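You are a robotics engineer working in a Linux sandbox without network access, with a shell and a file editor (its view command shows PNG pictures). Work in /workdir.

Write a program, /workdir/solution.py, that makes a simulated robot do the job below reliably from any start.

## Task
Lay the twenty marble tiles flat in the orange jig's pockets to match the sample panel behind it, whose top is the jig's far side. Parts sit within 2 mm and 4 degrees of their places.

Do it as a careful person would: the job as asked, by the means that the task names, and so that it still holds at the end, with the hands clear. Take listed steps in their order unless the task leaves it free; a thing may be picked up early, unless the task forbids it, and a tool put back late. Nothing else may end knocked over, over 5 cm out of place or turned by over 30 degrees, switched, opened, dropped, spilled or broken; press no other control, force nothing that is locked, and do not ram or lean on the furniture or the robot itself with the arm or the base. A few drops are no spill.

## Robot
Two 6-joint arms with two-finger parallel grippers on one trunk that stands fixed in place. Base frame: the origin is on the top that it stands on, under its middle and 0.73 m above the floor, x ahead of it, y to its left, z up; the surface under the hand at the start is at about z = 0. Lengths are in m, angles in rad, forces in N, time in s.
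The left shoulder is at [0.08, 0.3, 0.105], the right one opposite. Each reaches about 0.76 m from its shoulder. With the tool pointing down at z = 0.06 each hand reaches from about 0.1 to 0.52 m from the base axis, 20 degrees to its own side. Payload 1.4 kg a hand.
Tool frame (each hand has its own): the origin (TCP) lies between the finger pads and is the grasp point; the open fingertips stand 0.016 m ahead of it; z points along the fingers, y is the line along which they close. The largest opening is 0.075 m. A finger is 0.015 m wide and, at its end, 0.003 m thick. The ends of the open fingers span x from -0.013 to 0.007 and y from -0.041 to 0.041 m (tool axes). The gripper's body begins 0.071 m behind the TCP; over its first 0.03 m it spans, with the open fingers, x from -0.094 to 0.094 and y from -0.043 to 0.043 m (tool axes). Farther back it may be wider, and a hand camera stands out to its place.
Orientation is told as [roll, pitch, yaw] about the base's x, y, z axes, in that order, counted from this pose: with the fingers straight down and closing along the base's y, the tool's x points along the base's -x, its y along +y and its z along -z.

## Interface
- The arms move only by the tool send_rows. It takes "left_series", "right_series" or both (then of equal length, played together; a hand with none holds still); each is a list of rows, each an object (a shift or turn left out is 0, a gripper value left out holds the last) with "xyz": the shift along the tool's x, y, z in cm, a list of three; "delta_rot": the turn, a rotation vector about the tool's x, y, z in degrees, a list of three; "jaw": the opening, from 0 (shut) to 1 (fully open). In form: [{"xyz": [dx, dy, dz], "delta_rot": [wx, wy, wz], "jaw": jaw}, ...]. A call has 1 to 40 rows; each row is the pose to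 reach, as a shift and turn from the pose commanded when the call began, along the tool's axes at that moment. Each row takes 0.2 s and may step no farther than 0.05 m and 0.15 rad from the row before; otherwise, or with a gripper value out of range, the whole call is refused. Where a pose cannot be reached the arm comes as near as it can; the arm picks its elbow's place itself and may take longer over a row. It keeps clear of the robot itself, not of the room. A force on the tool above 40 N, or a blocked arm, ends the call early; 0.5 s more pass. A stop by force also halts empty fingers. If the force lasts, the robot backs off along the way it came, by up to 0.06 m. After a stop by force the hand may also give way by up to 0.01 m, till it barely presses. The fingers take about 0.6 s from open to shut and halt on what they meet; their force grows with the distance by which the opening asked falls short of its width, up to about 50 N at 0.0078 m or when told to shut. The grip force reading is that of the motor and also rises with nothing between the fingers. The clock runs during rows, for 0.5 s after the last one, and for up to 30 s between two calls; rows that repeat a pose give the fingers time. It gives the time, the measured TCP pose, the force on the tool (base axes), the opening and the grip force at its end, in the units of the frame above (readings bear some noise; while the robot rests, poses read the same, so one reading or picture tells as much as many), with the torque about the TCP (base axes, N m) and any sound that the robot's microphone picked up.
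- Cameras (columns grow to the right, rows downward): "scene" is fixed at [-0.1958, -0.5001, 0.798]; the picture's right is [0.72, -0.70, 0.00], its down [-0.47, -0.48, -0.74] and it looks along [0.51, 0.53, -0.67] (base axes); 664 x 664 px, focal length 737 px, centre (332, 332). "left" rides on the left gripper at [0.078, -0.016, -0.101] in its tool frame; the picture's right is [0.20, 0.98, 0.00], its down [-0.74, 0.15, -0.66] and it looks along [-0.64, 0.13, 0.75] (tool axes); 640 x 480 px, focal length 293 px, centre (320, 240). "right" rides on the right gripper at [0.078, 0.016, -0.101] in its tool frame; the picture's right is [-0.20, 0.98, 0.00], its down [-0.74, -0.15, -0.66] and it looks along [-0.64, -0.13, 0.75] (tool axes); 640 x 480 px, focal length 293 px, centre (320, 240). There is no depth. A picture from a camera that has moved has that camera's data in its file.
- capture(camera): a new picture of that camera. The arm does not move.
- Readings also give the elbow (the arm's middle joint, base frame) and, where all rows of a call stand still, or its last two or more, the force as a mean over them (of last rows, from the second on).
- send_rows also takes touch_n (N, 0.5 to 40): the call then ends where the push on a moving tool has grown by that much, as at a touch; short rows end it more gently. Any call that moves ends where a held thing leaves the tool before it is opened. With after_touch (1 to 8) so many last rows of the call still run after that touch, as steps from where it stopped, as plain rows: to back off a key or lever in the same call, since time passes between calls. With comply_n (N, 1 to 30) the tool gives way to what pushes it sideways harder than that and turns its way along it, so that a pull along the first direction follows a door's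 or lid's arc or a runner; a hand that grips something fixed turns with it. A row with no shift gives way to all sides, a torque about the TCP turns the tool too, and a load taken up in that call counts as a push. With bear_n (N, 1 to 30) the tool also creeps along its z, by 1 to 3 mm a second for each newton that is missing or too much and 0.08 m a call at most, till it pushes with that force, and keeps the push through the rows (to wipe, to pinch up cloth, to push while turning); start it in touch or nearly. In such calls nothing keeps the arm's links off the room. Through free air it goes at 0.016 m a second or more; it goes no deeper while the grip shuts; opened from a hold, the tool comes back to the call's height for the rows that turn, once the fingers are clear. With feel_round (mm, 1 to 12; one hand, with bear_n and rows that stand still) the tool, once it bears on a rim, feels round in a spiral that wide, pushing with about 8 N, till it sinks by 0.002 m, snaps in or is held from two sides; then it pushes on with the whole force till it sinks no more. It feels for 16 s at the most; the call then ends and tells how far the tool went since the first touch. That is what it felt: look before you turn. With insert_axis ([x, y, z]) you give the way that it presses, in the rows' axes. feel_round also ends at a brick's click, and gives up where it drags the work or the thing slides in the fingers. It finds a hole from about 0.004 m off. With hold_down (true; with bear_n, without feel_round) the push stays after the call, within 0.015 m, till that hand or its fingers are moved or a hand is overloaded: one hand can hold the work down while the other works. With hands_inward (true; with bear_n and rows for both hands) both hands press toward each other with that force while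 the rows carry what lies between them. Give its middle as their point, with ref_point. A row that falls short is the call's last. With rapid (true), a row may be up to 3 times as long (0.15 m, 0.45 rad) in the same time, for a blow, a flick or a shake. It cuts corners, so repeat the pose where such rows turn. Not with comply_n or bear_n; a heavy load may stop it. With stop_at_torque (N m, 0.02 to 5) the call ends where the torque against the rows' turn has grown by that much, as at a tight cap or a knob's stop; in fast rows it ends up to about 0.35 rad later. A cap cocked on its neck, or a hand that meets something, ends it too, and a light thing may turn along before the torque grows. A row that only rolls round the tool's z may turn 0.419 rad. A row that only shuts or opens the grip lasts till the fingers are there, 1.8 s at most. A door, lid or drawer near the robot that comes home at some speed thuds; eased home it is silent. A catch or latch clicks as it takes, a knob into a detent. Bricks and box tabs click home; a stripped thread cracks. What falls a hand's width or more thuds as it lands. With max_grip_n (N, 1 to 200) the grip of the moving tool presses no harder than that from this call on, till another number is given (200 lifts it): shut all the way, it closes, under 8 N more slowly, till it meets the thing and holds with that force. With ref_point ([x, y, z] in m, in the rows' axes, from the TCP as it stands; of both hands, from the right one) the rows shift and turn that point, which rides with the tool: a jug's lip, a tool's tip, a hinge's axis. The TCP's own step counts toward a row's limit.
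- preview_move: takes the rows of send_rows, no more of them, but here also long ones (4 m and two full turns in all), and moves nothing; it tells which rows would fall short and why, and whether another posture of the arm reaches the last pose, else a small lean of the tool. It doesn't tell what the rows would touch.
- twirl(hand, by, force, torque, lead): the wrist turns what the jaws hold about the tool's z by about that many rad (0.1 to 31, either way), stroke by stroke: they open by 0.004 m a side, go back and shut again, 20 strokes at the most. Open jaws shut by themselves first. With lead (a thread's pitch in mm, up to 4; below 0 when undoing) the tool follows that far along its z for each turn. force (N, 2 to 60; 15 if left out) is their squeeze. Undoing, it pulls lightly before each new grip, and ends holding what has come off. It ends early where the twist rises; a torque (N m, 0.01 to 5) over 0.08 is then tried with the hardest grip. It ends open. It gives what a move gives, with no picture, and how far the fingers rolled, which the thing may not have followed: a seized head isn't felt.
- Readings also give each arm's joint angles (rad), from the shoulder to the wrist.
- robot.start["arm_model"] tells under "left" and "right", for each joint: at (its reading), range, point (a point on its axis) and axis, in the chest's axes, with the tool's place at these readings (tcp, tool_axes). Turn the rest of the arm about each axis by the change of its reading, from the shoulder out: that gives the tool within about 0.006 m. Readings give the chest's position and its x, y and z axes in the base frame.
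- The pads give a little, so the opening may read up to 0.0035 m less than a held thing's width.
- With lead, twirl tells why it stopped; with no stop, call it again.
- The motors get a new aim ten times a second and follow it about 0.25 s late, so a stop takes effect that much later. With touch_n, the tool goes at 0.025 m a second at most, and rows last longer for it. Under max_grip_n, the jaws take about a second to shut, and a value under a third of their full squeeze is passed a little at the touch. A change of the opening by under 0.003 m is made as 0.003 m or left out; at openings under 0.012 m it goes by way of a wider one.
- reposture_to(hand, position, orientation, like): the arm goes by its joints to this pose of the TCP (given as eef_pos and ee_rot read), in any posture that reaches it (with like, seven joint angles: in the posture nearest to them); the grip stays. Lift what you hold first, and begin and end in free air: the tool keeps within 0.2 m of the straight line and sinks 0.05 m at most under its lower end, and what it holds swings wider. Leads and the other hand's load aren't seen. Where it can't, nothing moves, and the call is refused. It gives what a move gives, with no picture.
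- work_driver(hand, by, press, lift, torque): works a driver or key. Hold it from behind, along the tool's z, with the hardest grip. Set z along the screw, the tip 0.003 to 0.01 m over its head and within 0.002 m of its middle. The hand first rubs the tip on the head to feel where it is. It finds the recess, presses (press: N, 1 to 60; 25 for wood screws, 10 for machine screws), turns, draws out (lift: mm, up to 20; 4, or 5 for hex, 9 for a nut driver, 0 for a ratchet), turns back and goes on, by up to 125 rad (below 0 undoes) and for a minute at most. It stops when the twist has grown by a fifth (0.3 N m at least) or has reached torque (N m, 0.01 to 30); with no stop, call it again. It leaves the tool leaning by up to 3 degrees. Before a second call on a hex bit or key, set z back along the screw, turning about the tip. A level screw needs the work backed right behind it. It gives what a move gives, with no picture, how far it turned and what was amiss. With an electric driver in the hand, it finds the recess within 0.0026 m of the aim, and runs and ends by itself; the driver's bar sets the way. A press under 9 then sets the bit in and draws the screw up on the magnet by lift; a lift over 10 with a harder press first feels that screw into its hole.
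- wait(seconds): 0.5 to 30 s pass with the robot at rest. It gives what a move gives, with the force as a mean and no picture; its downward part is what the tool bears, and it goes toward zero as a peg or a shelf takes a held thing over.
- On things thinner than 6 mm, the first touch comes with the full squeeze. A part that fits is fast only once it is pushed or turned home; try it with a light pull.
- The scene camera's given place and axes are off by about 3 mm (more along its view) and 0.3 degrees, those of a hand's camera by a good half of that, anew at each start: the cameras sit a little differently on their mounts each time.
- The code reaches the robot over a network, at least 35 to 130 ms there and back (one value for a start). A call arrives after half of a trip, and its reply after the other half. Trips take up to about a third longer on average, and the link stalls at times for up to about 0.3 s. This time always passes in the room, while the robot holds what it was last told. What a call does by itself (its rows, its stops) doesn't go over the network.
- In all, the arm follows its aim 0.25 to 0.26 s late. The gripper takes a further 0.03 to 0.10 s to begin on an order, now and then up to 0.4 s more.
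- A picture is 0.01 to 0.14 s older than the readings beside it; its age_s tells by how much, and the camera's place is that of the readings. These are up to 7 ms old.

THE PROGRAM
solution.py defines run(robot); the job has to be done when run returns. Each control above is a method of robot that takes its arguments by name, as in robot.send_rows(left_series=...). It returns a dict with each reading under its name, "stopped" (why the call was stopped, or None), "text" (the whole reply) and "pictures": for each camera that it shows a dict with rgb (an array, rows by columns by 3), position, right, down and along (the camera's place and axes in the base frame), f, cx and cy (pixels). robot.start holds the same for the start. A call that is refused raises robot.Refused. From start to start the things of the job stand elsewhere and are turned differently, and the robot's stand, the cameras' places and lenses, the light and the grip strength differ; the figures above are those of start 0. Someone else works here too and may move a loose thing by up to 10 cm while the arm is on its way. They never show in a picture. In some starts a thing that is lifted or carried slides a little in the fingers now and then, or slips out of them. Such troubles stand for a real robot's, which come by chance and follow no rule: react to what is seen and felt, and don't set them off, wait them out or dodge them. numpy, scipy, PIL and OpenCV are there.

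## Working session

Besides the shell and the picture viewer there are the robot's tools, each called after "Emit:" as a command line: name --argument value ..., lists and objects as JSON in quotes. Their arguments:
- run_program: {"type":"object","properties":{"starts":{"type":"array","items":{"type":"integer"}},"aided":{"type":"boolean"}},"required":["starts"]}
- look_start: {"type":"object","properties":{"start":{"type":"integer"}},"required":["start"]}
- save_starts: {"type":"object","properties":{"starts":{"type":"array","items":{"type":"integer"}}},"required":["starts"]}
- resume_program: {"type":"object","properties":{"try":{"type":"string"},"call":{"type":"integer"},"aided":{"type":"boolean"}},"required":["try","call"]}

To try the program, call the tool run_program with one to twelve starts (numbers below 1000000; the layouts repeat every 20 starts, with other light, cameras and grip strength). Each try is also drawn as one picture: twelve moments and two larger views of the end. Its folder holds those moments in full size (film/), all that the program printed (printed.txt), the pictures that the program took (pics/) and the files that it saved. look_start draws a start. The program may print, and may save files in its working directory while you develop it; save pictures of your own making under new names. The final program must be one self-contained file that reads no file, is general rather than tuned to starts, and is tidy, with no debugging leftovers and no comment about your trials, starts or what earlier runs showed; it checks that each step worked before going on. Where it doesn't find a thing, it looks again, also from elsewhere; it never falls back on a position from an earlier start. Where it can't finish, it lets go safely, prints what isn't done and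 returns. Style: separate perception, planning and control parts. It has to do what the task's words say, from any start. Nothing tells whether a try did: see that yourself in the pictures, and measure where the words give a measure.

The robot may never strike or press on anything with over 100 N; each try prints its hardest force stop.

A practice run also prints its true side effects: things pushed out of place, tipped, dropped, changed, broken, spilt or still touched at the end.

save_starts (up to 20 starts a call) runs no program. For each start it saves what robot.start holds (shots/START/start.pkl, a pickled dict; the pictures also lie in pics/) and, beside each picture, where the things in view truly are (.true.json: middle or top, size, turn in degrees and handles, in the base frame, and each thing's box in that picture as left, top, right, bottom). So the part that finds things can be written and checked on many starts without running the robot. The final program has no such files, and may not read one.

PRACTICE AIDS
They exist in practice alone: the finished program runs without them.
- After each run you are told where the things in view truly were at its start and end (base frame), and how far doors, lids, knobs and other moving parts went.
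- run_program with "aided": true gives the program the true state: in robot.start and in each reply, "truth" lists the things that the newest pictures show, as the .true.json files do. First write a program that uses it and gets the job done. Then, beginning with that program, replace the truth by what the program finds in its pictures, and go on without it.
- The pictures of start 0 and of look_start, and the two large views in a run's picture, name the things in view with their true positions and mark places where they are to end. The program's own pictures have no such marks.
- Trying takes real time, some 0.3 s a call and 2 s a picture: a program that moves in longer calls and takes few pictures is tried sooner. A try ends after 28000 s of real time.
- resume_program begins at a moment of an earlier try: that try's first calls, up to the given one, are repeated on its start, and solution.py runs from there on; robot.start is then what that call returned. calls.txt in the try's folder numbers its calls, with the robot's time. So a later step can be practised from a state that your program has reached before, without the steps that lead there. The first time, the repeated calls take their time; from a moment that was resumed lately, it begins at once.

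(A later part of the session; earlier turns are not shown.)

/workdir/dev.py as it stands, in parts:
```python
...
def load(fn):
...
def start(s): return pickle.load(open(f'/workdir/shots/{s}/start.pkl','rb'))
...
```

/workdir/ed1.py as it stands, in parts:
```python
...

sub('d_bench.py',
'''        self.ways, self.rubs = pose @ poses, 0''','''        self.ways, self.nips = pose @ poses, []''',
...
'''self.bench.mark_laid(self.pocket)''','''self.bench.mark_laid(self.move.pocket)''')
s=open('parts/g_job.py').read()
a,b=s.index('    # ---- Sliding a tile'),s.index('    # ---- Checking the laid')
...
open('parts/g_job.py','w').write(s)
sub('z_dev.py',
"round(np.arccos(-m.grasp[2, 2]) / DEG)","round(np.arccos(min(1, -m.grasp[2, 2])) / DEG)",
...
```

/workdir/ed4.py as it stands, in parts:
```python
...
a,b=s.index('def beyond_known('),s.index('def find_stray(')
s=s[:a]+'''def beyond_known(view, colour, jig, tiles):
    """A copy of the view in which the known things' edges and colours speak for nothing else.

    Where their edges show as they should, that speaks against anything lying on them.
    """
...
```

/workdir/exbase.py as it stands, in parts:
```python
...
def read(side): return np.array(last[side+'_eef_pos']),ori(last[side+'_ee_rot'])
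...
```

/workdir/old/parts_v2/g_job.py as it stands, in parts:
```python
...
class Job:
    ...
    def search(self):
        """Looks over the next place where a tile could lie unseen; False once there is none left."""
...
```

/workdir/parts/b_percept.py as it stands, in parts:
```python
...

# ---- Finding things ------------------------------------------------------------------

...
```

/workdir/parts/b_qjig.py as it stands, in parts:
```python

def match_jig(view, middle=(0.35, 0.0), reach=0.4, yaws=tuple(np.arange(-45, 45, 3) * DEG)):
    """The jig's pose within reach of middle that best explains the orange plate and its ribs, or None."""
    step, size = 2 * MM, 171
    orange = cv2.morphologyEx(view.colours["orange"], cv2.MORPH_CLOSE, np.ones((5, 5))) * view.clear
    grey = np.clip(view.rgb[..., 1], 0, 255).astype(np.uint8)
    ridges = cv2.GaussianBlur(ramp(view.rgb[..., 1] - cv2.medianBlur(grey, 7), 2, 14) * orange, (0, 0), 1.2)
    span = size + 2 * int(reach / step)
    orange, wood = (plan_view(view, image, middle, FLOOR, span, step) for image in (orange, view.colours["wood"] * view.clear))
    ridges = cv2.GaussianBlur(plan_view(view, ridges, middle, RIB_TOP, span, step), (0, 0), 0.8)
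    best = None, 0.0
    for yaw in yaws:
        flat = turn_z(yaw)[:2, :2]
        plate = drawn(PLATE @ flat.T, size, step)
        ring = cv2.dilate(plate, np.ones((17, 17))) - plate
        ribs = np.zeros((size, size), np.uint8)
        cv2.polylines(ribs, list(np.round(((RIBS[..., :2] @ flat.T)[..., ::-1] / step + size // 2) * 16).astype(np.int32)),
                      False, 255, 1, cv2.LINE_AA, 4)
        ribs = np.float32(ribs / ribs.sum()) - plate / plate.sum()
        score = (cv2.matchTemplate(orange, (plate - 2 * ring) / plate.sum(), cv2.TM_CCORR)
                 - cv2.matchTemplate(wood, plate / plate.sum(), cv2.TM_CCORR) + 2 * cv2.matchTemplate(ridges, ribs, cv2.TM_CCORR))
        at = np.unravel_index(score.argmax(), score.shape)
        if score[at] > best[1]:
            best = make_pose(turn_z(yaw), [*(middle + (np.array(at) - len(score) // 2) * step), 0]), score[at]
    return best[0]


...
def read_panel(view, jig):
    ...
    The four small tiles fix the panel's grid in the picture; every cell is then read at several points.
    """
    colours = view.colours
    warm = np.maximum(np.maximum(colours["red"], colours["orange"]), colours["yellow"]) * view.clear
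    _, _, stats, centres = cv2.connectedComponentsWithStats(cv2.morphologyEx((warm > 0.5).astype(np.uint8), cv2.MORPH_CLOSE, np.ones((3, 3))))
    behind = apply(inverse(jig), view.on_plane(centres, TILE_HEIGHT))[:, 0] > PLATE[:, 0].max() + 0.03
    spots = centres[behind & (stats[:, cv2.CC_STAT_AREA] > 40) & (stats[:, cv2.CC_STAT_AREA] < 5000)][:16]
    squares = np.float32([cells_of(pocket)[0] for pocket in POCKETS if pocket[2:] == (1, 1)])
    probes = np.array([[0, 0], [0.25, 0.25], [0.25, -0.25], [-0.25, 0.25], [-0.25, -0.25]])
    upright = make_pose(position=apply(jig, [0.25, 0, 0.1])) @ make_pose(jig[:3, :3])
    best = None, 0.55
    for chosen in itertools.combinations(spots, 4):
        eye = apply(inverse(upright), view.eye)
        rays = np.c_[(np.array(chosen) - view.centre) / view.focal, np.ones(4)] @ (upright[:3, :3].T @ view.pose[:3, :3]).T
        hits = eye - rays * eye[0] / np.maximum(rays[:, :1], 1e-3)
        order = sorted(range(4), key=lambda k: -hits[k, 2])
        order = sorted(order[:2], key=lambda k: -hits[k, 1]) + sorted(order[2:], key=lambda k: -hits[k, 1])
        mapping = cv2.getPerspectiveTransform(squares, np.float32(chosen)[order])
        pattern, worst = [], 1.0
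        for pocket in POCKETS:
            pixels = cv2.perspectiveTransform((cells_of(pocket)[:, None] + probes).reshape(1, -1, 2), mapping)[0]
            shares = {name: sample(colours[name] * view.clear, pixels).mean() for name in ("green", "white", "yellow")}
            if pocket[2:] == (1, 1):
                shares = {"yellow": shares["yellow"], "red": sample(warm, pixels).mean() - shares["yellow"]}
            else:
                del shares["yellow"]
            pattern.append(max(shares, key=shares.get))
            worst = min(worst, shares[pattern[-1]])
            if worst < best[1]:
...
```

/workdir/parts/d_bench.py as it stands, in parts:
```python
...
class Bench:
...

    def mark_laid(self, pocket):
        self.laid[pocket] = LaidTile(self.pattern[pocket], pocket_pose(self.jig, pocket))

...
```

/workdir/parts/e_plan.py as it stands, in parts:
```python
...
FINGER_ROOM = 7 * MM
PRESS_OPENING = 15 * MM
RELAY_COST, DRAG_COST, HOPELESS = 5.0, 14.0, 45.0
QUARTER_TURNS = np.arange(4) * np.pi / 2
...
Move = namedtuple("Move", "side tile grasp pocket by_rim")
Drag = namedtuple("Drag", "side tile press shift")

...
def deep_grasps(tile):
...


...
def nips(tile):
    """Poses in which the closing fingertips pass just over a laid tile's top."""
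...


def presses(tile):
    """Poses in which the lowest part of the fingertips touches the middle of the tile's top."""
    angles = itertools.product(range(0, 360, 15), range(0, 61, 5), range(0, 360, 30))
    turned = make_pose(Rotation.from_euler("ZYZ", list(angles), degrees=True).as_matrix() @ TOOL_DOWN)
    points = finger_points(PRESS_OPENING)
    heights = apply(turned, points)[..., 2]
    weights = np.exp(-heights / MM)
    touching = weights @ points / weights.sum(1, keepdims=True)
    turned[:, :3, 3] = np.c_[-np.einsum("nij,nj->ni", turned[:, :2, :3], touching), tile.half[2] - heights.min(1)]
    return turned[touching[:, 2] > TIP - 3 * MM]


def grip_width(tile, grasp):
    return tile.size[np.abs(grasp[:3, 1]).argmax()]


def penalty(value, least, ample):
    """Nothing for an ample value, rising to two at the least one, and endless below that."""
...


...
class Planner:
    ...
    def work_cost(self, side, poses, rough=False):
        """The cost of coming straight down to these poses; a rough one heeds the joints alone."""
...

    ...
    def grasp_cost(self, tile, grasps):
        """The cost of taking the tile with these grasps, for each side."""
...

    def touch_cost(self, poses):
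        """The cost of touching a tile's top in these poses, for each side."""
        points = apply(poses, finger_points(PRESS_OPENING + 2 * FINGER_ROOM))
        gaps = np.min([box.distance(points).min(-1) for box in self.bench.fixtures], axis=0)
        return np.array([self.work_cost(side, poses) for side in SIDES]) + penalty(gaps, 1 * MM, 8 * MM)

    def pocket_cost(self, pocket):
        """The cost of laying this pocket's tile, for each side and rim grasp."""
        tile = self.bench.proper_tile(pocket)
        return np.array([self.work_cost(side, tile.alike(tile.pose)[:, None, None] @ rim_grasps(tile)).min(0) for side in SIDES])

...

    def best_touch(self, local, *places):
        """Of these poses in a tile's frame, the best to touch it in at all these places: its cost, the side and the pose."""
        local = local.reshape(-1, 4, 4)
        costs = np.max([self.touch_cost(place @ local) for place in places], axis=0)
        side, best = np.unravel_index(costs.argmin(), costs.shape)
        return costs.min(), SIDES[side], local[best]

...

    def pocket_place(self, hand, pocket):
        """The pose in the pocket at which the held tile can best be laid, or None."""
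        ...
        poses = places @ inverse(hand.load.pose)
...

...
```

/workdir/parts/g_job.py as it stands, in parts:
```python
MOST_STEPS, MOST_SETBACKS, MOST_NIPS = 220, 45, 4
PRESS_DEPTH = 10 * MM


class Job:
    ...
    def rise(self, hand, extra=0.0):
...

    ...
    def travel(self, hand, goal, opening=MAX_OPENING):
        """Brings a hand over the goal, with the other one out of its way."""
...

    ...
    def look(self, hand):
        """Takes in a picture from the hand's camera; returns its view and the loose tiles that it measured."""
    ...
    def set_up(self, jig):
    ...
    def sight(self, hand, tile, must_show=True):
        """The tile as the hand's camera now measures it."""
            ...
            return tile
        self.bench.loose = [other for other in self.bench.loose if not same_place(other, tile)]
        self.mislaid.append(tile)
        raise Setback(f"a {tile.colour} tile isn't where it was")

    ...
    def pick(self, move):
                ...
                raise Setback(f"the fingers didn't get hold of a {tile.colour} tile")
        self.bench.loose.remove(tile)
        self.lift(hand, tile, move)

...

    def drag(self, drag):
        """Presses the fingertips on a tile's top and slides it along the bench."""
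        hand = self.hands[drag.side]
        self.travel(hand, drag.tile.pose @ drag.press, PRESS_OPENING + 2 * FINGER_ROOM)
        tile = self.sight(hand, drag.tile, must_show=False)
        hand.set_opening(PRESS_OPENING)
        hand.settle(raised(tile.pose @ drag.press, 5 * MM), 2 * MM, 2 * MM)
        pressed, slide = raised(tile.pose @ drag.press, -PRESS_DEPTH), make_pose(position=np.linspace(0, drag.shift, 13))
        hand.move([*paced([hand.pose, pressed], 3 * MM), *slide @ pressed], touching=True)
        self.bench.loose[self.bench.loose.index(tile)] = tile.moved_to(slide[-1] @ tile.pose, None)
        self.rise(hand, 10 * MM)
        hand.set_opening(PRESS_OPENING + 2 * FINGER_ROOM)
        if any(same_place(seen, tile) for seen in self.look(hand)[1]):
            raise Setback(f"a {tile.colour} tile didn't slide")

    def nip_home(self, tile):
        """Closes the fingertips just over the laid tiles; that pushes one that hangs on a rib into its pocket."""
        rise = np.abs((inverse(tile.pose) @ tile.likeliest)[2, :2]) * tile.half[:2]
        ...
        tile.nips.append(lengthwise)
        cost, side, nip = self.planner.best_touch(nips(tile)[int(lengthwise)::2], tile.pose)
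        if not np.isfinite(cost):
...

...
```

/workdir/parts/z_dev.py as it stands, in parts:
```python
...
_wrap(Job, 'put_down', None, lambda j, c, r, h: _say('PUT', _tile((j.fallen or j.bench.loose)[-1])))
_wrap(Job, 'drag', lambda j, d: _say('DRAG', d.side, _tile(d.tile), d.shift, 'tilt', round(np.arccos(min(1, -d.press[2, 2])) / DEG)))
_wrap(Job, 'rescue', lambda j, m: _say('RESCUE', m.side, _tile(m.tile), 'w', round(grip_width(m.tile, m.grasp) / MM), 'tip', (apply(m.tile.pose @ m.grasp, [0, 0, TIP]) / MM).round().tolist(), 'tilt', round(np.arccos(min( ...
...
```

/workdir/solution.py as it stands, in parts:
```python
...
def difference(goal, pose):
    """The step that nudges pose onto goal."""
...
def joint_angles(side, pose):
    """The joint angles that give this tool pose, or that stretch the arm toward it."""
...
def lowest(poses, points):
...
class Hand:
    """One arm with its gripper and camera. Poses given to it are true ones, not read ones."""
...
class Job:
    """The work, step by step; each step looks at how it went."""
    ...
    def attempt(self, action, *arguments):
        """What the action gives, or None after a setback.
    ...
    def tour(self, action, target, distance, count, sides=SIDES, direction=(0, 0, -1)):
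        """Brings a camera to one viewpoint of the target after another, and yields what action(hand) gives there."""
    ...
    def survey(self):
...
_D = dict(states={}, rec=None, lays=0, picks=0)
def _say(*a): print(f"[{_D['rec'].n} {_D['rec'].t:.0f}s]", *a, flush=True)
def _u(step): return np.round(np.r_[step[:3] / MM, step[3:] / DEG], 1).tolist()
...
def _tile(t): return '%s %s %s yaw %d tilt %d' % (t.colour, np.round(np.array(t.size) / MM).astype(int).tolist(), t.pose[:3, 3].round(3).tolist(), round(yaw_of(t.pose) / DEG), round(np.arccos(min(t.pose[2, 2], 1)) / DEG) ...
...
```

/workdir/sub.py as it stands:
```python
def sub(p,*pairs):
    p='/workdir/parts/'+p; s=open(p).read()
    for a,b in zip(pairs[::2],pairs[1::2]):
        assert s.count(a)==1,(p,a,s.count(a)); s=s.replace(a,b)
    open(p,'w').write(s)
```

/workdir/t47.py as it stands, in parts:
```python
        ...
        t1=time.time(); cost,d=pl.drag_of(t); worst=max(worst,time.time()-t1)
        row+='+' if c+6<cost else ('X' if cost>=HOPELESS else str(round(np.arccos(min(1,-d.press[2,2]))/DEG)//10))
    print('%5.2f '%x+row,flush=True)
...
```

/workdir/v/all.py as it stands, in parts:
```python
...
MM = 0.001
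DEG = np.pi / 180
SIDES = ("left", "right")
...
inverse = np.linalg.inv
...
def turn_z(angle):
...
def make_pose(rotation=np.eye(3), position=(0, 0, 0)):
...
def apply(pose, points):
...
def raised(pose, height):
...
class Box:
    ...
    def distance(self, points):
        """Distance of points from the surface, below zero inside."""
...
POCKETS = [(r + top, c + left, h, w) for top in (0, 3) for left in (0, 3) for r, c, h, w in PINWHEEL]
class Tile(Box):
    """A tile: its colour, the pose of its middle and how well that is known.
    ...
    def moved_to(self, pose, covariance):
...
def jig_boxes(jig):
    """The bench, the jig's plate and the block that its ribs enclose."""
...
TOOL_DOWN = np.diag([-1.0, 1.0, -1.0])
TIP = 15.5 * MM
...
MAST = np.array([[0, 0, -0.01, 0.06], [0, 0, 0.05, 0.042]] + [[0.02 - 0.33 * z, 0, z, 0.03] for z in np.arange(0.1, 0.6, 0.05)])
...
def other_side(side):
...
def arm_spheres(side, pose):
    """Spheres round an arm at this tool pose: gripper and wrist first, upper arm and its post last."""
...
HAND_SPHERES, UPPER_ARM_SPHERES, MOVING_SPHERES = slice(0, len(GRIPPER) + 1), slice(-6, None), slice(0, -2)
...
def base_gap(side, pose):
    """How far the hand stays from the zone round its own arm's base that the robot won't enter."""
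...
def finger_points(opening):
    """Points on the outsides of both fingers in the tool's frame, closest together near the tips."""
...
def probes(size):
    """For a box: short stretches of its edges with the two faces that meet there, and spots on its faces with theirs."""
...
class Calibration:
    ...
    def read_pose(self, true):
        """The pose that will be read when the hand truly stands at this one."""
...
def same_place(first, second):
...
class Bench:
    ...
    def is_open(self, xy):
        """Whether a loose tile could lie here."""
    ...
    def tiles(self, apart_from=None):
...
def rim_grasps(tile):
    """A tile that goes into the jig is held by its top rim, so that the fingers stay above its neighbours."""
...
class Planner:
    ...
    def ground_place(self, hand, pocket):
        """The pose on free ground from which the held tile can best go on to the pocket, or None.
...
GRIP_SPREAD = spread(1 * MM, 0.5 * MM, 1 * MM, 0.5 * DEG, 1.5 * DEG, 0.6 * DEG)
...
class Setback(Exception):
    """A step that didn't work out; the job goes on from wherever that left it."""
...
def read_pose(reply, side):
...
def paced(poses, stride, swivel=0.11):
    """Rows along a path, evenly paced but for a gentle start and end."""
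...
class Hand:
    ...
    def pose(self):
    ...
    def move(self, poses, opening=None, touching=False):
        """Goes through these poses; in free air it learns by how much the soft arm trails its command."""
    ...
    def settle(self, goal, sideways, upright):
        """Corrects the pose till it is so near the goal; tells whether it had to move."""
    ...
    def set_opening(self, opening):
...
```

```bash
cd /workdir && python - <<'EOF'
from sub import sub
import re
s=open('parts/e_plan.py').read()
a=s.index('def presses(tile):'); b=s.index('def grip_width')
s=s[:a]+'''def rakes(tile, heading, back):
    """Poses for shifting a tile along this heading, with the fingertips level with its top and so far behind its middle."""
    angles = itertools.product(range(0, 360, 15), (10, 25, 35, 45, 52, 60), range(0, 360, 45))
    poses = make_pose(Rotation.from_euler("ZYZ", list(angles), degrees=True).as_matrix() @ TOOL_DOWN)
    points = finger_points(RAKE_OPENING)
    ahead, aside, up = np.moveaxis(apply(poses, points), -1, 0)
    low = up < up.min(1, keepdims=True) + 4 * MM
    poses[:, :3, 3] = np.c_[-back - ahead.max(1, where=low, initial=-1), -aside.mean(1, where=low), tile.half[2] - up.min(1)]
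    return make_pose(turn_z(heading)) @ poses[points[up.argmin(1), 2] > TIP - MM]


'''+s[b:]
a=s.index('    def best_touch'); b=s.index('    def pocket_place')
s=s[:a]+'''    def best_nip(self, tile, lengthwise):
        """The best nip along or across a laid tile: its cost, the side and the pose."""
        local = nips(tile)[int(lengthwise)::2].reshape(-1, 4, 4)
        costs = np.array([self.work_cost(side, tile.pose @ local) for side in SIDES])
        side, best = np.unravel_index(costs.argmin(), costs.shape)
        return costs.min(), SIDES[side], local[best]

    def rake_cost(self, poses, solids):
        """The cost of these poses for each side, given that the fingers sink from there among these solids."""
        costs = np.array([self.work_cost(side, poses) for side in SIDES])
        within = np.isfinite(costs).any(0)
        points = apply(raised(poses[within], -RAKE_DEPTH), finger_points(RAKE_OPENING + FINGER_ROOM))
        costs[:, within] += penalty(np.min([box.distance(points).min(-1) for box in solids], axis=0), 1 * MM, 8 * MM)
        return costs

    def drag_of(self, tile):
        """The cost of the best drag of a tile that is hard to take, to where it is easier, and that drag.

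        Fingertips that reach down behind the tile are surer of it than ones that only press on its top.
        """
        if self.grasp_cost(tile, deep_grasps(tile)).min() < DRAG_COST - RELAY_COST:
            return np.inf, None
        solids = self.bench.tiles(tile) + self.bench.fixtures + jig_boxes(self.bench.jig)[1:]
        best = np.inf, None
        for heading in np.arange(0, 360, 45) * DEG:
            way = turn_z(heading)[:, 0]
            path = tile.pose @ make_pose(position=np.outer(np.linspace(0.15, 1, 8), DRAG_LENGTH * way))
            there, swept = tile.moved_to(path[-1], None), apply(path, probes(tile.size)[2])
            if not self.bench.is_open(there.xy) or any(box.distance(swept).min() < 2 * MM for box in solids):
                continue
            before, after = np.linalg.norm([tile.xy, there.xy] - self.bench.jig[:2, 3], axis=1)
            gain = min(self.grasp_cost(there, deep_grasps(there)).min(), 15) + 60 * (after - before) + 6 * abs(way[0] * way[1])
            for back, doubt in ((np.abs(way) @ tile.half + 4 * MM, 4), (0, 14)):
                local = rakes(tile, heading, back)
                costs = np.maximum(*(self.rake_cost(place @ local, solids) for place in (tile.pose, there.pose)))
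                side, chosen = np.unravel_index(costs.argmin(), costs.shape)
                cost = DRAG_COST + (costs.min() + gain + doubt) / 2
                best = min(best, (cost, Drag(SIDES[side], tile, local[chosen], DRAG_LENGTH * way)), key=lambda entry: entry[0])
        return best

'''+s[b:]
a=s.index('    def touch_cost'); b=s.index('    def pocket_cost')
s=s[:a]+s[b:]
s=s.replace('PRESS_OPENING = 15 * MM\n','RAKE_OPENING, RAKE_DEPTH, DRAG_LENGTH = 12 * MM, 10 * MM, 60 * MM\n').replace('"side tile press shift"','"side tile rake shift"')
open('parts/e_plan.py','w').write(s)
s=open('parts/g_job.py').read()
a=s.index('    def drag(self'); b=s.index('    def nip_home')
s=s[:a]+'''    def drag(self, drag):
        """Sets the fingertips down behind a tile, or on it, and slides it along the bench."""
        hand = self.hands[drag.side]
        self.travel(hand, drag.tile.pose @ drag.rake, RAKE_OPENING + 2 * FINGER_ROOM)
        tile = self.sight(hand, drag.tile, must_show=False)
        hand.set_opening(RAKE_OPENING)
        hand.settle(raised(tile.pose @ drag.rake, 5 * MM), 2 * MM, 2 * MM)
        path = tile.pose @ make_pose(position=np.linspace(0, drag.shift, 13))
        sunk = raised(path @ drag.rake, -RAKE_DEPTH)
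        hand.move([*paced([hand.pose, sunk[0]], 3 * MM), *sunk], touching=True)
        self.bench.loose[self.bench.loose.index(tile)] = tile.moved_to(path[-1], None)
        self.rise(hand, 10 * MM)
        hand.set_opening(RAKE_OPENING + 2 * FINGER_ROOM)
        if any(same_place(seen, tile) for seen in self.look(hand)[1]):
            raise Setback(f"a {tile.colour} tile didn't slide")

'''+s[b:]
s=s.replace('PRESS_DEPTH = 10 * MM\n','').replace('self.planner.best_touch(nips(tile)[int(lengthwise)::2], tile.pose)','self.planner.best_nip(tile, lengthwise)')
open('parts/g_job.py','w').write(s)
sub('z_dev.py','-d.press[2, 2])) / DEG)))',"-d.rake[2, 2])) / DEG), 'tip', (apply(d.rake, [0, 0, TIP])[:2] / MM).round()))")
EOF
sed -i "s/str(round(np.arccos(min(1,-d.press\[2,2\]))\/DEG)\/\/10)/('0123456' if np.linalg.norm(apply(d.rake,[0,0,TIP])[:2])>.014 else 'abcdefg')[round(np.arccos(min(1,-d.rake[2,2]))\/DEG)\/\/10]/" t45.py t47.py
(python t47.py 0.05 red 0.02 0.725 0.55 0.51 -0.3 > v/m1.txt & python t47.py 0.05 red 0.015 0.17 0.02 0.48 0.13 > v/m2.txt; wait); cat v/m1.txt v/m2.txt
```

```text
      51   41   31   21   11   1    -9   -19  -29  
 0.72                                          
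 0.70 Xfe4ee4d4444555fX             XfXXXXXXXXX
 0.68 f654333333..3.45f             fXXeeXXXXXX
 0.66 654..333..3.3..44             5ee4eefXXXX
 0.64 e44............44             444.4df    
 0.62 e4............3.3             333..43    
 0.60 e3..............2             4....33    
 0.58 .3..............2             2...222    
 0.56 43...............             2.....2    
80.89352774620056 1.29764723777771
      48   40   33   25   18   
 0.17 ........................
 0.16 ........................
 0.14 ....1.....46544.........
 0.13 ....1.c..Xg6e4433.......
 0.11 .2.45               ....
 0.10 .23ce               ....
 0.08 323eX               ....
 0.07 d.5X                 ...
 0.05 XedXX               ....
 0.04 2eXX                 ...
 0.02 dXXXX               ....
53.71959972381592 2.0701286792755127
```

```bash
cd /workdir && cat > v/dragtest.py <<'EOF'

_rakes = rakes
_T = dict(lo=0, hi=99)
def rakes(*a):
    p = _rakes(*a); t = np.arccos(np.clip(-p[:, 2, 2], -1, 1)) / DEG
    return p[(t > _T['lo']) & (t < _T['hi'])]
RELAY_COST = 99
def _work(j):
    j.survey(); pl = j.planner
    for xy in ((0.68, 0.23), (0.11, -0.17)):
        any(j.tour(j.look, np.array([*xy, 0]), 0.22, 2))
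    def near(xy): return min(j.bench.loose, key=lambda t: np.linalg.norm(t.xy - xy))
    for xy, lo, hi in [((0.679, 0.236), 0, 99), ((0.62, 0.236), 55, 99), ((0.6, -0.125), 50, 55), ((0.108, -0.167), 30, 99), ((0.495, 0.334), 40, 50),
                       ((0.514, -0.193), 55, 99), ((0.519, 0.209), 30, 40), ((0.192, 0.3), 0, 20), ((0.216, -0.086), 20, 30), ((0.218, 0.18), 40, 55)]:
        _T.update(lo=lo, hi=hi); t = near(np.array(xy))
        cost, d = pl.drag_of(t)
        if d is None or not np.isfinite(cost): _say('TEST none', xy); continue
        shift = t.pose[:3, :3] @ d.shift
        _say('TEST', _tile(t), shift, lo, hi, round(cost, 1), d.side, (joint_angles(d.side, t.pose @ d.rake)).round(2))
        j.attempt(j.drag, d)
        any(j.tour(j.look, np.r_[t.xy + shift[:2] / 2, 0], 0.2, 2))
        _say('  NOW', _tile(near(t.xy + shift[:2])), 'want', (t.xy + shift[:2]).round(3).tolist())
Job.work = _work
Job.undone = lambda j: []
_play = Hand.play
def _play2(h, commands, *a, **k):
    _play(h, commands, *a, **k)
    z = lowest(h.pose, finger_points(h.opening))
    if z < 0.017: _say('      play', len(commands), 'tipz %.1f' % (z / MM), 'lag', _u(difference(h.command, h.read)), _D['rec'].log[-1][2][h.side + '_ft_force'])
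Hand.play = _play2
EOF
cat parts/[a-z]_*.py v/dragtest.py > solution.py; python -c "import solution"
```

```text
(no output)
```

Emit:
run_program --starts '[6]' --aided true

```text
start 6: the program ran to its end; ended at 327 s after 129 calls; force stops 0; side effects: none; picture: runs/021_start6/film.png
truly, at the start (base frame, m): white marble tile middle [0.216, -0.086, 0.008], turned -62.0 degrees; white marble tile middle [0.364, -0.219, 0.008], turned -90.0 degrees; green marble tile middle [0.311, 0.315, 0.008], turned -98.0 degrees; green marble tile middle [0.308, -0.224, 0.008], turned -91.0 degrees; red marble square middle [0.679, 0.236, 0.008], turned -167.0 degrees; white marble tile middle [0.218, 0.18, 0.008], turned -115.0 degrees; yellow marble square middle [0.6, -0.125, 0.008], turned 164.0 degrees; green marble tile middle [0.369, 0.337, 0.008], turned -83.0 degrees; white marble tile middle [0.108, -0.167, 0.008], turned 132.0 degrees; green marble tile middle [0.192, 0.3, 0.008], turned -76.0 degrees; green marble tile middle [0.366, 0.262, 0.008], turned -85.0 degrees; green marble tile middle [0.363, -0.125, 0.008], turned -92.0 degrees; white marble tile middle [0.3, -0.122, 0.008], turned -112.0 degrees; white marble tile middle [0.514, -0.193, 0.008], turned -77.0 degrees; yellow marble square middle [0.495, 0.334, 0.008], turned 0.0 degrees; green marble tile middle [0.29, 0.221, 0.008], turned -93.0 degrees
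truly, at the end (base frame, m): white marble tile middle [0.364, -0.219, 0.008], turned -90.0 degrees; green marble tile middle [0.311, 0.315, 0.008], turned -98.0 degrees; green marble tile middle [0.308, -0.224, 0.008], turned -91.0 degrees; red marble square middle [0.572, 0.21, 0.008], turned -162.0 degrees; white marble tile middle [0.178, 0.14, 0.008], turned -150.0 degrees; yellow marble square middle [0.548, -0.11, 0.008], turned 163.0 degrees; green marble tile middle [0.369, 0.337, 0.008], turned -83.0 degrees; green marble tile middle [0.198, 0.245, 0.008], turned -90.0 degrees; green marble tile middle [0.366, 0.262, 0.008], turned -85.0 degrees; green marble tile middle [0.363, -0.125, 0.008], turned -92.0 degrees; white marble tile middle [0.3, -0.122, 0.008], turned -112.0 degrees; white marble tile middle [0.502, -0.139, 0.008], turned -77.0 degrees; yellow marble square middle [0.499, 0.277, 0.008], turned -2.0 degrees; green marble tile middle [0.29, 0.221, 0.008], turned -93.0 degrees; red marble square middle [0.489, 0.092, 0.008], turned -88.0 degrees; white marble tile middle [0.45, -0.134, 0.008], turned -74.0 degrees
y 21 tipz 8.8 lag [-5.5, -1.9, -2.1, -0.3, 1.2, -0.6] [1.9, 0.1, 1.5]
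[94 235s]    look inn [-0.3, 0.0, 0.5, -0.2, -0.2, 0.0] jig 0/0.00 meas 4 loose 21 
[96 242s]    look inn [1.4, -2.1, 0.9, 0.4, -0.4, -0.2] jig 37/0.97 meas 5 loose 21 
[96 242s]   NOW green [57, 27, 15] [0.479, 0.18, 0.007] yaw 128 tilt 0 want [0.471, 0.177]
[96 242s] TEST green [57, 27, 15] [0.195, 0.303, 0.007] yaw 104 tilt 0 [ 0.01 -0.06 -0.  ] 0 20 14.6 left [ 0.47 -0.15  2.38  1.08  0.04  0.56]
[96 242s] DRAG left green [57, 27, 15] [0.195, 0.303, 0.007] yaw 104 tilt 0 [-0.06  0.    0.  ] tilt 10 tip [43. -0.]
[98 252s]    look inn [-1.0, -0.6, -1.4, 0.2, -0.5, 0.0] jig 0/0.00 meas 3 loose 21 
[101 260s]       play 21 tipz 4.1 lag [0.9, -1.2, 1.7, -0.3, -0.2, -0.2] [-0.2, 0.0, 1.2]
[104 263s]    look inn [-0.8, -0.3, 0.1, 0.1, -0.2, 0.0] jig 0/0.00 meas 5 loose 21 
[106 266s]    look inn [0.7, -0.1, -0.6, 0.2, 0.2, -0.0] jig 0/0.00 meas 3 loose 21 
[106 266s]   NOW green [57, 27, 15] [0.198, 0.242, 0.007] yaw 91 tilt 0 want [0.209, 0.245]
[106 266s] TEST white [57, 27, 15] [0.211, -0.083, 0.007] yaw 118 tilt 0 [-0.03  0.05 -0.  ] 20 30 16.9 right [ 0.6  -0.4   2.61  0.5   0.06 -1.43]
[106 266s] DRAG right white [57, 27, 15] [0.211, -0.083, 0.007] yaw 118 tilt 0 [0.06 0.   0.  ] tilt 25 tip [-37.  -7.]
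[109 277s]    look inn [2.2, -1.7, 1.4, 0.3, 0.1, 0.3] jig 157/0.97 meas 4 loose 21 
[112 287s]       play 21 tipz 3.1 lag [0.4, 1.4, 1.1, -0.1, 0.4, -0.1] [-0.7, -1.3, 0.8]
[115 290s]    look inn [0.3, -0.5, -0.1, -0.1, 0.0, -0.0] jig 235/0.97 meas 2 loose 21 
[117 294s]    look inn [0.0, 0.7, 0.5, -0.1, -0.3, -0.1] jig 174/0.99 meas 3 loose 21 
[117 294s]   NOW white [57, 27, 15] [0.183, -0.042, 0.008] yaw 133 tilt 0 want [0.183, -0.031]
[117 294s] TEST white [57, 27, 15] [0.221, 0.183, 0.007] yaw 65 tilt 0 [-0.03 -0.05 -0.  ] 40 55 19.2 left [ 0.03 -0.02  2.34  1.02 -0.77 -1.06]
[117 294s] DRAG left white [57, 27, 15] [0.221, 0.183, 0.007] yaw 65 tilt 0 [-0.06  0.    0.  ] tilt 45 tip [27.  0.]
[120 304s]    look inn [0.5, 4.3, 3.4, 1.1, 0.4, 0.1] jig 41/0.98 meas 4 loose 21 
[123 313s]       play 21 tipz 7.9 lag [-2.1, 2.7, -1.2, 0.6, 0.3, -0.2] [0.4, 1.8, 1.4]
[126 316s]    look inn [-0.6, 0.6, 0.7, 0.4, 0.1, -0.4] jig 91/0.90 meas 0 loose 20 
[128 323s]    look inn [1.0, 1.7, 0.5, -0.1, -0.2, -0.2] jig 147/1.00 meas 2 loose 21 
[128 323s]   NOW white [57, 27, 15] [0.182, 0.142, 0.007] yaw 30 tilt 0 want [0.196, 0.128]
All twenty tiles lie in their pockets.
[129 327s] END cpu 42
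```

```bash
cd /workdir && grep "TEST\|DRAG\|NOW\|play\|SETB\|Error" runs/021_start6/printed.txt | cut -c1-200
```

```text
[21 54s] TEST red [27, 27, 15] [0.68, 0.248, 0.007] yaw 13 tilt 0 [-0.06 -0.01  0.  ] 0 99 20.4 left [-0.04  0.98  0.93  0.52 -0.36 -1.17]
[21 54s] DRAG left red [27, 27, 15] [0.68, 0.248, 0.007] yaw 13 tilt 0 [-0.06  0.    0.  ] tilt 45 tip [24. -3.]
[28 74s]       play 20 tipz 7.4 lag [-6.6, -0.9, -6.1, -0.2, 1.8, -0.2] [2.4, 0.5, 1.7]
[33 81s]   NOW red [27, 27, 15] [0.628, 0.235, 0.007] yaw 16 tilt 0 want [0.622, 0.234]
[33 81s] TEST red [27, 27, 15] [0.628, 0.235, 0.007] yaw 16 tilt 0 [-0.06 -0.02  0.  ] 55 99 22.3 left [ 0.11  0.8   1.57 -0.18 -0.52  1.23]
[33 81s] DRAG left red [27, 27, 15] [0.628, 0.235, 0.007] yaw 16 tilt 0 [-0.06  0.    0.  ] tilt 60 tip [30. -5.]
[39 96s]       play 21 tipz 8.5 lag [-4.8, -1.4, -5.8, -0.1, 1.2, -0.2] [2.8, 0.4, 1.0]
[44 104s]   NOW red [27, 27, 15] [0.573, 0.219, 0.007] yaw 17 tilt 0 want [0.57, 0.219]
[44 104s] TEST yellow [27, 27, 15] [0.602, -0.124, 0.008] yaw 73 tilt 0 [-0.06  0.02  0.  ] 50 55 20.7 right [ 0.3   0.64  1.74 -0.12 -0.27 -1.79]
[44 104s] DRAG right yellow [27, 27, 15] [0.602, -0.124, 0.008] yaw 73 tilt 0 [0.   0.06 0.  ] tilt 52 tip [  3. -30.]
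[50 124s]       play 21 tipz 8.2 lag [-5.9, 0.3, -6.1, -0.4, 1.5, 0.3] [1.6, -0.8, 0.1]
[55 133s]   NOW yellow [27, 27, 15] [0.548, -0.112, 0.007] yaw 74 tilt 0 want [0.545, -0.106]
[55 133s] TEST white [57, 27, 15] [0.105, -0.165, 0.007] yaw 132 tilt 0 [0.04 0.04 0.  ] 30 99 16.4 left [-1.36  0.59  1.5   0.59 -0.42  0.09]
[55 133s] DRAG left white [57, 27, 15] [0.105, -0.165, 0.007] yaw 132 tilt 0 [-0.   -0.06  0.  ] tilt 35 tip [ 1. 26.]
[60 151s] SETBACK the left hand fell short
[62 156s]   NOW white [57, 27, 15] [0.116, -0.171, 0.008] yaw 132 tilt 0 want [0.149, -0.125]
[62 156s] TEST yellow [27, 27, 15] [0.498, 0.337, 0.008] yaw 90 tilt 0 [-0.   -0.06 -0.  ] 40 50 18.0 left [ 0.3   0.33  1.95  0.43 -0.68 -1.72]
[62 156s] DRAG left yellow [27, 27, 15] [0.498, 0.337, 0.008] yaw 90 tilt 0 [-0.06  0.    0.  ] tilt 45 tip [17. -6.]
[68 174s]       play 21 tipz 9.5 lag [-5.5, -2.9, -3.7, -0.4, 1.5, 0.1] [0.6, 1.0, 2.4]
[73 181s]   NOW yellow [27, 27, 15] [0.497, 0.281, 0.007] yaw 89 tilt 0 want [0.497, 0.277]
[73 181s] TEST white [57, 27, 15] [0.514, -0.194, 0.007] yaw 103 tilt 0 [-0.01  0.06 -0.  ] 55 99 22.3 left [-0.72  1.18  0.85  0.1  -0.31  1.39]
[73 181s] DRAG left white [57, 27, 15] [0.514, -0.194, 0.007] yaw 103 tilt 0 [0.06 0.   0.  ] tilt 60 tip [-45.  -1.]
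[79 199s]       play 20 tipz 12.8 lag [-1.8, 5.5, -8.3, 1.7, 1.3, 0.4] [1.2, -1.9, 0.9]
[85 214s]   NOW white [57, 27, 15] [0.503, -0.14, 0.007] yaw 103 tilt 0 want [0.501, -0.136]
[85 214s] TEST green [57, 27, 15] [0.518, 0.214, 0.008] yaw 128 tilt 0 [-0.05 -0.04  0.  ] 30 40 16.4 left [-0.26  0.58  1.49  0.68  0.48  0.83]
[85 214s] DRAG left green [57, 27, 15] [0.518, 0.214, 0.008] yaw 128 tilt 0 [0.   0.06 0.  ] tilt 35 tip [ -0. -23.]
[91 232s]       play 21 tipz 8.8 lag [-5.5, -1.9, -2.1, -0.3, 1.2, -0.6] [1.9, 0.1, 1.5]
[96 242s]   NOW green [57, 27, 15] [0.479, 0.18, 0.007] yaw 128 tilt 0 want [0.471, 0.177]
[96 242s] TEST green [57, 27, 15] [0.195, 0.303, 0.007] yaw 104 tilt 0 [ 0.01 -0.06 -0.  ] 0 20 14.6 left [ 0.47 -0.15  2.38  1.08  0.04  0.56]
[96 242s] DRAG left green [57, 27, 15] [0.195, 0.303, 0.007] yaw 104 tilt 0 [-0.06  0.    0.  ] tilt 10 tip [43. -0.]
[101 260s]       play 21 tipz 4.1 lag [0.9, -1.2, 1.7, -0.3, -0.2, -0.2] [-0.2, 0.0, 1.2]
[106 266s]   NOW green [57, 27, 15] [0.198, 0.242, 0.007] yaw 91 tilt 0 want [0.209, 0.245]
[106 266s] TEST white [57, 27, 15] [0.211, -0.083, 0.007] yaw 118 tilt 0 [-0.03  0.05 -0.  ] 20 30 16.9 right [ 0.6  -0.4   2.61  0.5   0.06 -1.43]
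[106 266s] DRAG right white [57, 27, 15] [0.211, -0.083, 0.007] yaw 118 tilt 0 [0.06 0.   0.  ] tilt 25 tip [-37.  -7.]
[112 287s]       play 21 tipz 3.1 lag [0.4, 1.4, 1.1, -0.1, 0.4, -0.1] [-0.7, -1.3, 0.8]
[117 294s]   NOW white [57, 27, 15] [0.183, -0.042, 0.008] yaw 133 tilt 0 want [0.183, -0.031]
[117 294s] TEST white [57, 27, 15] [0.221, 0.183, 0.007] yaw 65 tilt 0 [-0.03 -0.05 -0.  ] 40 55 19.2 left [ 0.03 -0.02  2.34  1.02 -0.77 -1.06]
[117 294s] DRAG left white [57, 27, 15] [0.221, 0.183, 0.007] yaw 65 tilt 0 [-0.06  0.    0.  ] tilt 45 tip [27.  0.]
[123 313s]       play 21 tipz 7.9 lag [-2.1, 2.7, -1.2, 0.6, 0.3, -0.2] [0.4, 1.8, 1.4]
[128 323s]   NOW white [57, 27, 15] [0.182, 0.142, 0.007] yaw 30 tilt 0 want [0.196, 0.128]
```

```bash
cd /workdir && cat t39.py; python t39.py 2>&1 | tail -22 | cut -c1-330
```

```text
from dev import *
for k in ['14:30','15:22','15:23','15:25','15:27','15:32']:
    L=runlog(k)
    for n,(name,kw,r) in enumerate(L['log'],1):
        if isinstance(r,dict) and any('out of reach' in x for x in r):
            side='left' if 'left_series' in kw else 'right'
            print(k,n,side,len(kw[side+'_series']),[ (x,r[x]) for x in r if 'out of reach' in x], 'pos',r[side+'_eef_pos'],'rot',r[side+'_ee_rot'],'q',r[side+'_joint angles'])
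14:30 574 left 7 [('left hand out of reach, approached as far as the arm can', "row 7 (row 7: the arm can't take that pose from this posture; short by 0.003 m and 0.0 rad)")] pos [0.5467, 0.0585, 0.0556] rot [-0.016, -0.414, 0.286] q [0.492, 1.166, 0.0, 0.295, 1.368, 1.845, 0.731]
15:22 413 left 5 [('left hand out of reach, approached as far as the arm can', "row 3 (row 3: the arm would meet the robot's body; short by 0.006 m and 0.0 rad)")] pos [0.1388, 0.4297, 0.0398] rot [0.023, 0.085, 0.927] q [-0.979, -0.152, 0.0, 2.33, 1.047, 1.599, -0.052]
15:22 511 right 33 [('right hand out of reach, approached as far as the arm can', 'row 27 (row 27: joint 4 at its end (1 is at the shoulder); short by 0.011 m and 0.052 rad)')] pos [0.3623, -0.1865, 0.1784] rot [-0.018, -0.051, 1.506] q [0.459, 0.264, 0.0, 1.304, 1.534, 1.536, -1.045]
15:23 516 right 2 [('right hand out of reach, approached as far as the arm can', 'row 2 (row 2: joint 4 at its end (1 is at the shoulder); short by 0.006 m and 0.0 rad)')] pos [0.5314, -0.1832, 0.0618] rot [0.007, -0.148, 0.3] q [0.243, 1.086, 0.0, 0.41, 1.496, 1.555, -0.058]
15:25 553 left 5 [('left hand out of reach, approached as far as the arm can', "row 3 (row 3: the arm would meet the robot's body; short by 0.006 m and 0.0 rad)")] pos [0.1275, -0.1753, 0.0491] rot [-0.028, -0.194, -0.53] q [1.405, 0.866, 0.0, 0.874, 1.255, 1.7, 0.862]
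15:27 515 left 29 [('left hand out of reach, approached as far as the arm can', "row 27 (row 27: the arm would meet the robot's body; short by 0.024 m and 0.035 rad)")] pos [0.0879, -0.1453, 0.0684] rot [-0.036, -0.327, -0.656] q [1.518, 0.579, 0.0, 1.288, 1.031, 1.792, 0.831]
15:27 519 left 5 [('left hand out of reach, approached as far as the arm can', "row 2 (row 2: the arm would meet the robot's body; short by 0.006 m and 0.0 rad)")] pos [0.0367, -0.1592, 0.0501] rot [-0.019, -0.386, -2.314] q [1.585, 0.623, 0.0, 1.299, 0.939, 1.302, -0.695]
15:27 524 left 5 [('left hand out of reach, approached as far as the arm can', "row 2 (row 2: the arm would meet the robot's body; short by 0.007 m and 0.0 rad)")] pos [0.034, -0.1581, 0.0506] rot [-0.021, -0.295, -2.309] q [1.613, 0.693, 0.0, 1.171, 1.063, 1.368, -0.677]
15:32 396 right 30 [('right hand out of reach, approached as far as the arm can', 'row 19 (row 19: joint 4 at its end (1 is at the shoulder); short by 0.021 m and 0.105 rad)')] pos [0.3485, -0.3057, 0.1662] rot [0.035, 0.0, 0.579] q [0.04, 0.237, 0.0, 1.396, 1.527, 1.539, -0.539]
15:32 491 right 33 [('right hand out of reach, approached as far as the arm can', 'row 19 (row 19: joint 4 at its end (1 is at the shoulder); short by 0.009 m and 0.052 rad)')] pos [0.3449, -0.3717, 0.1661] rot [0.04, -0.011, 0.653] q [-0.157, 0.229, 0.0, 1.403, 1.531, 1.536, -0.812]
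15:32 554 right 33 [('right hand out of reach, approached as far as the arm can', 'row 20 (row 20: joint 4 at its end (1 is at the shoulder); short by 0.009 m and 0.052 rad)')] pos [0.3555, -0.3375, 0.1662] rot [0.04, -0.012, 0.786] q [-0.038, 0.243, 0.0, 1.386, 1.534, 1.534, -0.824]
```

```bash
cd /workdir && cat > t49.py <<'EOF'
from dev import *
import re,os
rows=[]
for run in sorted(glob.glob('/workdir/runs/01[4-9]_*')+glob.glob('/workdir/runs/02[0-9]_*')):
    if not os.path.exists(run+'/log.pkl'): continue
    L=pickle.load(open(run+'/log.pkl','rb'))
    cmd={s:read_pose(L['start'],s) for s in SIDES}
    for n,(name,kw,r) in enumerate(L['log'],1):
        if name!='send_rows' or not isinstance(r,dict): continue
        side='left' if 'left_series' in kw else 'right'
        P=cmd[side]@np.array([make_pose(Rotation.from_rotvec(x['delta_rot'],degrees=True).as_matrix(),np.array(x['xyz'])/100) for x in kw[side+'_series']])
        why=[r[x] for x in r if 'out of reach' in x]
        k=len(P)
        if why:
            k=int(re.match(r'rows? (\d+)',why[0]).group(1))-1
            if 'body' in why[0]: rows.append((run[-14:],n,side,P[k],True,read_pose(r,other_side(side)),why[0][-30:]))
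        for p in P[:k][-3:]: rows.append((run[-14:],n,side,p,False,read_pose(r,other_side(side)),''))
        cmd[side]=read_pose(r,side) if why or r['stopped'] else P[-1]
pickle.dump(rows,open('v/rows.pkl','wb'))
print(len(rows))
out=[]
for run,n,side,p,bad,o,w in rows:
    A=arm_spheres(side,p)[MOVING_SPHERES]
    g=np.linalg.norm(A[:,None,:3]-MAST[:,:3],axis=-1)-A[:,None,3]-MAST[:,3]
    B=arm_spheres(other_side(side),o); h=np.linalg.norm(A[:,None,:3]-B[:,:3],axis=-1)-A[:,None,3]-B[:,3]
    out.append((g.min(),np.unravel_index(g.argmin(),g.shape),h.min(),np.unravel_index(h.argmin(),h.shape),base_gap(side,p),run,n,side,bad,p[:3,3],w))
def show(o): print('%5.0f %s other %4.0f %s base %3.0f'%(o[0]/MM,tuple(map(int,o[1])),o[2]/MM,tuple(map(int,o[3])),o[4]/MM),*o[5:9],o[9].round(3),o[10])
for o in out:
    if o[8]: show(o)
print()
seen=set()
for o in sorted((o for o in out if not o[8]),key=lambda o:o[0]):
    if (o[5],o[6]//12) in seen: continue
    seen.add((o[5],o[6]//12)); show(o)
    if len(seen)>14: break
EOF
python t49.py
```

```text
14576
  239 (16, 6) other  500 (16, 16) base  13 ns/015_start22 413 left True [0.14 0.43 0.03]  short by 0.006 m and 0.0 rad)
   80 (4, 2) other   42 (9, 19) base 308 ns/015_start25 553 left True [ 0.13 -0.17  0.04]  short by 0.006 m and 0.0 rad)
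   25 (4, 3) other   43 (9, 18) base 280 ns/015_start27 515 left True [ 0.07 -0.15  0.06] hort by 0.024 m and 0.035 rad)
   72 (14, 6) other   37 (0, 21) base 238 ns/015_start27 519 left True [ 0.03 -0.16  0.04]  short by 0.006 m and 0.0 rad)
   67 (13, 6) other   27 (0, 21) base 248 ns/015_start27 524 left True [ 0.04 -0.16  0.04]  short by 0.007 m and 0.0 rad)
   64 (5, 3) other   31 (9, 18) base 289 /017_start1006 645 left True [ 0.1  -0.17  0.06] hort by 0.009 m and 0.017 rad)
   58 (5, 1) other   56 (1, 21) base 225 uns/021_start6 60 left True [ 0.08 -0.17  0.06]  short by 0.004 m and 0.0 rad)

   11 (9, 4) other  305 (9, 21) base  17 ns/015_start27 512 right False [ 0.04 -0.16  0.06] 
   14 (4, 3) other   46 (1, 21) base 286 ns/015_start27 526 left False [ 0.03 -0.16  0.06] 
   21 (4, 4) other   50 (1, 18) base 287 /017_start1006 729 right False [-0.03  0.2   0.16] 
   22 (4, 3) other   45 (1, 21) base 281 ns/015_start27 551 left False [ 0.04 -0.16  0.06] 
   26 (4, 2) other   32 (1, 21) base 276 ns/015_start27 537 left False [ 0.03 -0.16  0.02] 
   29 (3, 2) other  160 (9, 21) base 114 ns/015_start31 261 left False [0.09 0.01 0.03] 
   30 (14, 6) other   81 (2, 21) base 243 uns/021_start6 61 left False [ 0.09 -0.14  0.08] 
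   32 (4, 3) other  242 (9, 19) base  93 ns/015_start27 414 right False [ 0.09 -0.05  0.07] 
   34 (5, 4) other  310 (3, 21) base  56 /017_start1006 576 left False [0.02 0.09 0.1 ] 
   34 (5, 3) other   43 (0, 19) base 261 /017_start1006 823 left False [ 0.01 -0.2   0.09] 
   36 (4, 2) other  191 (5, 21) base 147 ns/015_start23 194 left False [ 0.15 -0.01  0.03] 
   37 (3, 2) other  164 (9, 19) base 130 ns/015_start31 251 left False [0.09 0.01 0.06] 
   38 (1, 1) other  213 (9, 21) base  89 ns/015_start22 71 left False [0.15 0.05 0.03] 
   38 (1, 1) other  213 (9, 21) base  89 ns/015_start22 73 left False [0.15 0.05 0.03] 
   40 (1, 1) other  154 (0, 21) base 169 ns/015_start24 232 left False [ 0.15 -0.05  0.04] 
```

```bash
cd /workdir && python - <<'EOF'
from sub import sub
sub('d_bench.py','''    def mark_laid(self, pocket):
''','''    def strike_off(self, tile):
        """Notes that no loose tile lies at this one's place any more."""
        self.loose = [other for other in self.loose if not same_place(other, tile)]

    def mark_laid(self, pocket):
''')
sub('g_job.py','''        self.bench.loose = [other for other in self.bench.loose if not same_place(other, tile)]
''','''        self.bench.strike_off(tile)
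''',
'''        self.bench.loose.remove(tile)
        self.lift''','''        self.bench.strike_off(tile)
        self.lift''',
'''        self.bench.loose[self.bench.loose.index(tile)] = tile.moved_to(path[-1], None)
''','''        self.bench.strike_off(tile)
        self.bench.loose.append(tile.moved_to(path[-1], None))
''')
s=open('parts/c_calib.py').read()
if not s.startswith('\n\n'): open('parts/c_calib.py','w').write('\n'+s)
s=open('parts/b_qjig.py').read()
s=s.replace('\n\ndef match_jig','\n\n# ---- The jig and the sample panel ----------------------------------------------------\n\ndef match_jig',1)
s=s.replace('    probes = np.array([[0, 0], [0.25','    in_cell = np.array([[0, 0], [0.25').replace('[:, None] + probes)','[:, None] + in_cell)')
open('parts/b_qjig.py','w').write(s)
sub('b_percept.py','# ---- Finding things ------------------------------------------------------------------','# ---- Finding tiles by their colour ---------------------------------------------------')
EOF
cat parts/[a-y]_*.py > v/final.py
python - <<'EOF'
import ast,re,collections
src=open('/workdir/v/final.py').read(); tree=ast.parse(src)
names=collections.Counter(re.findall(r'[A-Za-z_]\w*',src))
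defs=[]
for n in ast.walk(tree):
    if isinstance(n,(ast.FunctionDef,ast.ClassDef)):
        defs.append(n.name)
        if isinstance(n,ast.FunctionDef):
            used={x.id for x in ast.walk(n) if isinstance(x,ast.Name) and isinstance(x.ctx,ast.Load)}
            for a in n.args.args:
                if a.arg not in used and a.arg!='self': print('unused arg',n.name,a.arg)
            for x in ast.walk(n):
                if isinstance(x,ast.Name) and isinstance(x.ctx,ast.Store) and x.id not in used and x.id!='_': print('unused local',n.name,x.id)
for n in tree.body:
    if isinstance(n,ast.Assign): defs+=[x.id for x in ast.walk(n) if isinstance(x,ast.Name) and isinstance(x.ctx,ast.Store)]
    if isinstance(n,(ast.Import,ast.ImportFrom)): defs+=[a.asname or a.name for a in n.names]
print('unused',[d for d in defs if names[d]<2])
print('long',[(i+1,len(l)) for i,l in enumerate(src.split('\n')) if len(l)>135])
print([ (m.start(),src[m.end():m.end()+30]) for m in re.finditer(r'[^\n]\n\n(?=def |class |# ----|# ====)',src) if not re.search(r'# (-|=)+.*$',src[:m.start()+1].split('\n')[-1])])
EOF
grep -n "find_tiles(\|surround_share\|match_tile(\|foot" v/final.py | cut -c1-160
cat > t50.py <<'EOF'
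from dev import *
class R: pass
PAT=dict(zip(POCKETS,[dict(w='white',g='green',r='red',y='yellow')[c] for c in 'wwwwrggggyggggywwwwr']))
r=R(); r.start=start(0); job=Job(r); job.set_up(make_pose(position=(0.348,0.05,0))); b=job.bench; pl=job.planner; b.pattern=PAT
h=job.hands['left']; t=Tile('red',make_pose(position=(.4,.3,.0075))); h.load=Tile('red',inverse(rim_grasps(t)[0,4]),GRIP_SPREAD)
print(pl.ground_place(h,POCKETS[4]))
EOF
python t50.py
```

```text
unused local find_tiles count
unused local learn camera
unused local lay tries
unused ['surround_share']
long [(907, 138), (1066, 142), (1547, 137), (1813, 137), (2020, 136)]
[(477, '# ============================'), (723, '# ---- Poses -----------------'), (13978, '# ============================')]
207:    """Keep-out boxes for what is built round the jig: sample panel and its foot, board, display stand, walls."""
302:    foot = Box(make_pose(position=(0, 0, -0.105)), (0.002, 0.07, 0.047)).distance(centres) - 0.033
303:    return (np.minimum(foot, np.linalg.norm(centres, axis=-1) - 0.058) - GUARDED_HAND[:, 3]).min(-1)
721:def match_tile(view, colour, image, middle, foot):
723:    step, height = 1.5 * MM, foot + TILE_HEIGHT / 2
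754:def surround_share(view, tile, names):
764:def find_tiles(view, wanted, ignore=(), foot=0.0, colours=tuple(TILE_SIZES)):
779:                middle = view.on_plane(seed, foot + TILE_HEIGHT / 2)
785:                tile = match_tile(view, colour, image, middle[:2], foot)
1357:        for tile in find_tiles(view, self.is_open, [*self.laid.values(), *self.strays(), *carried]):
None
```

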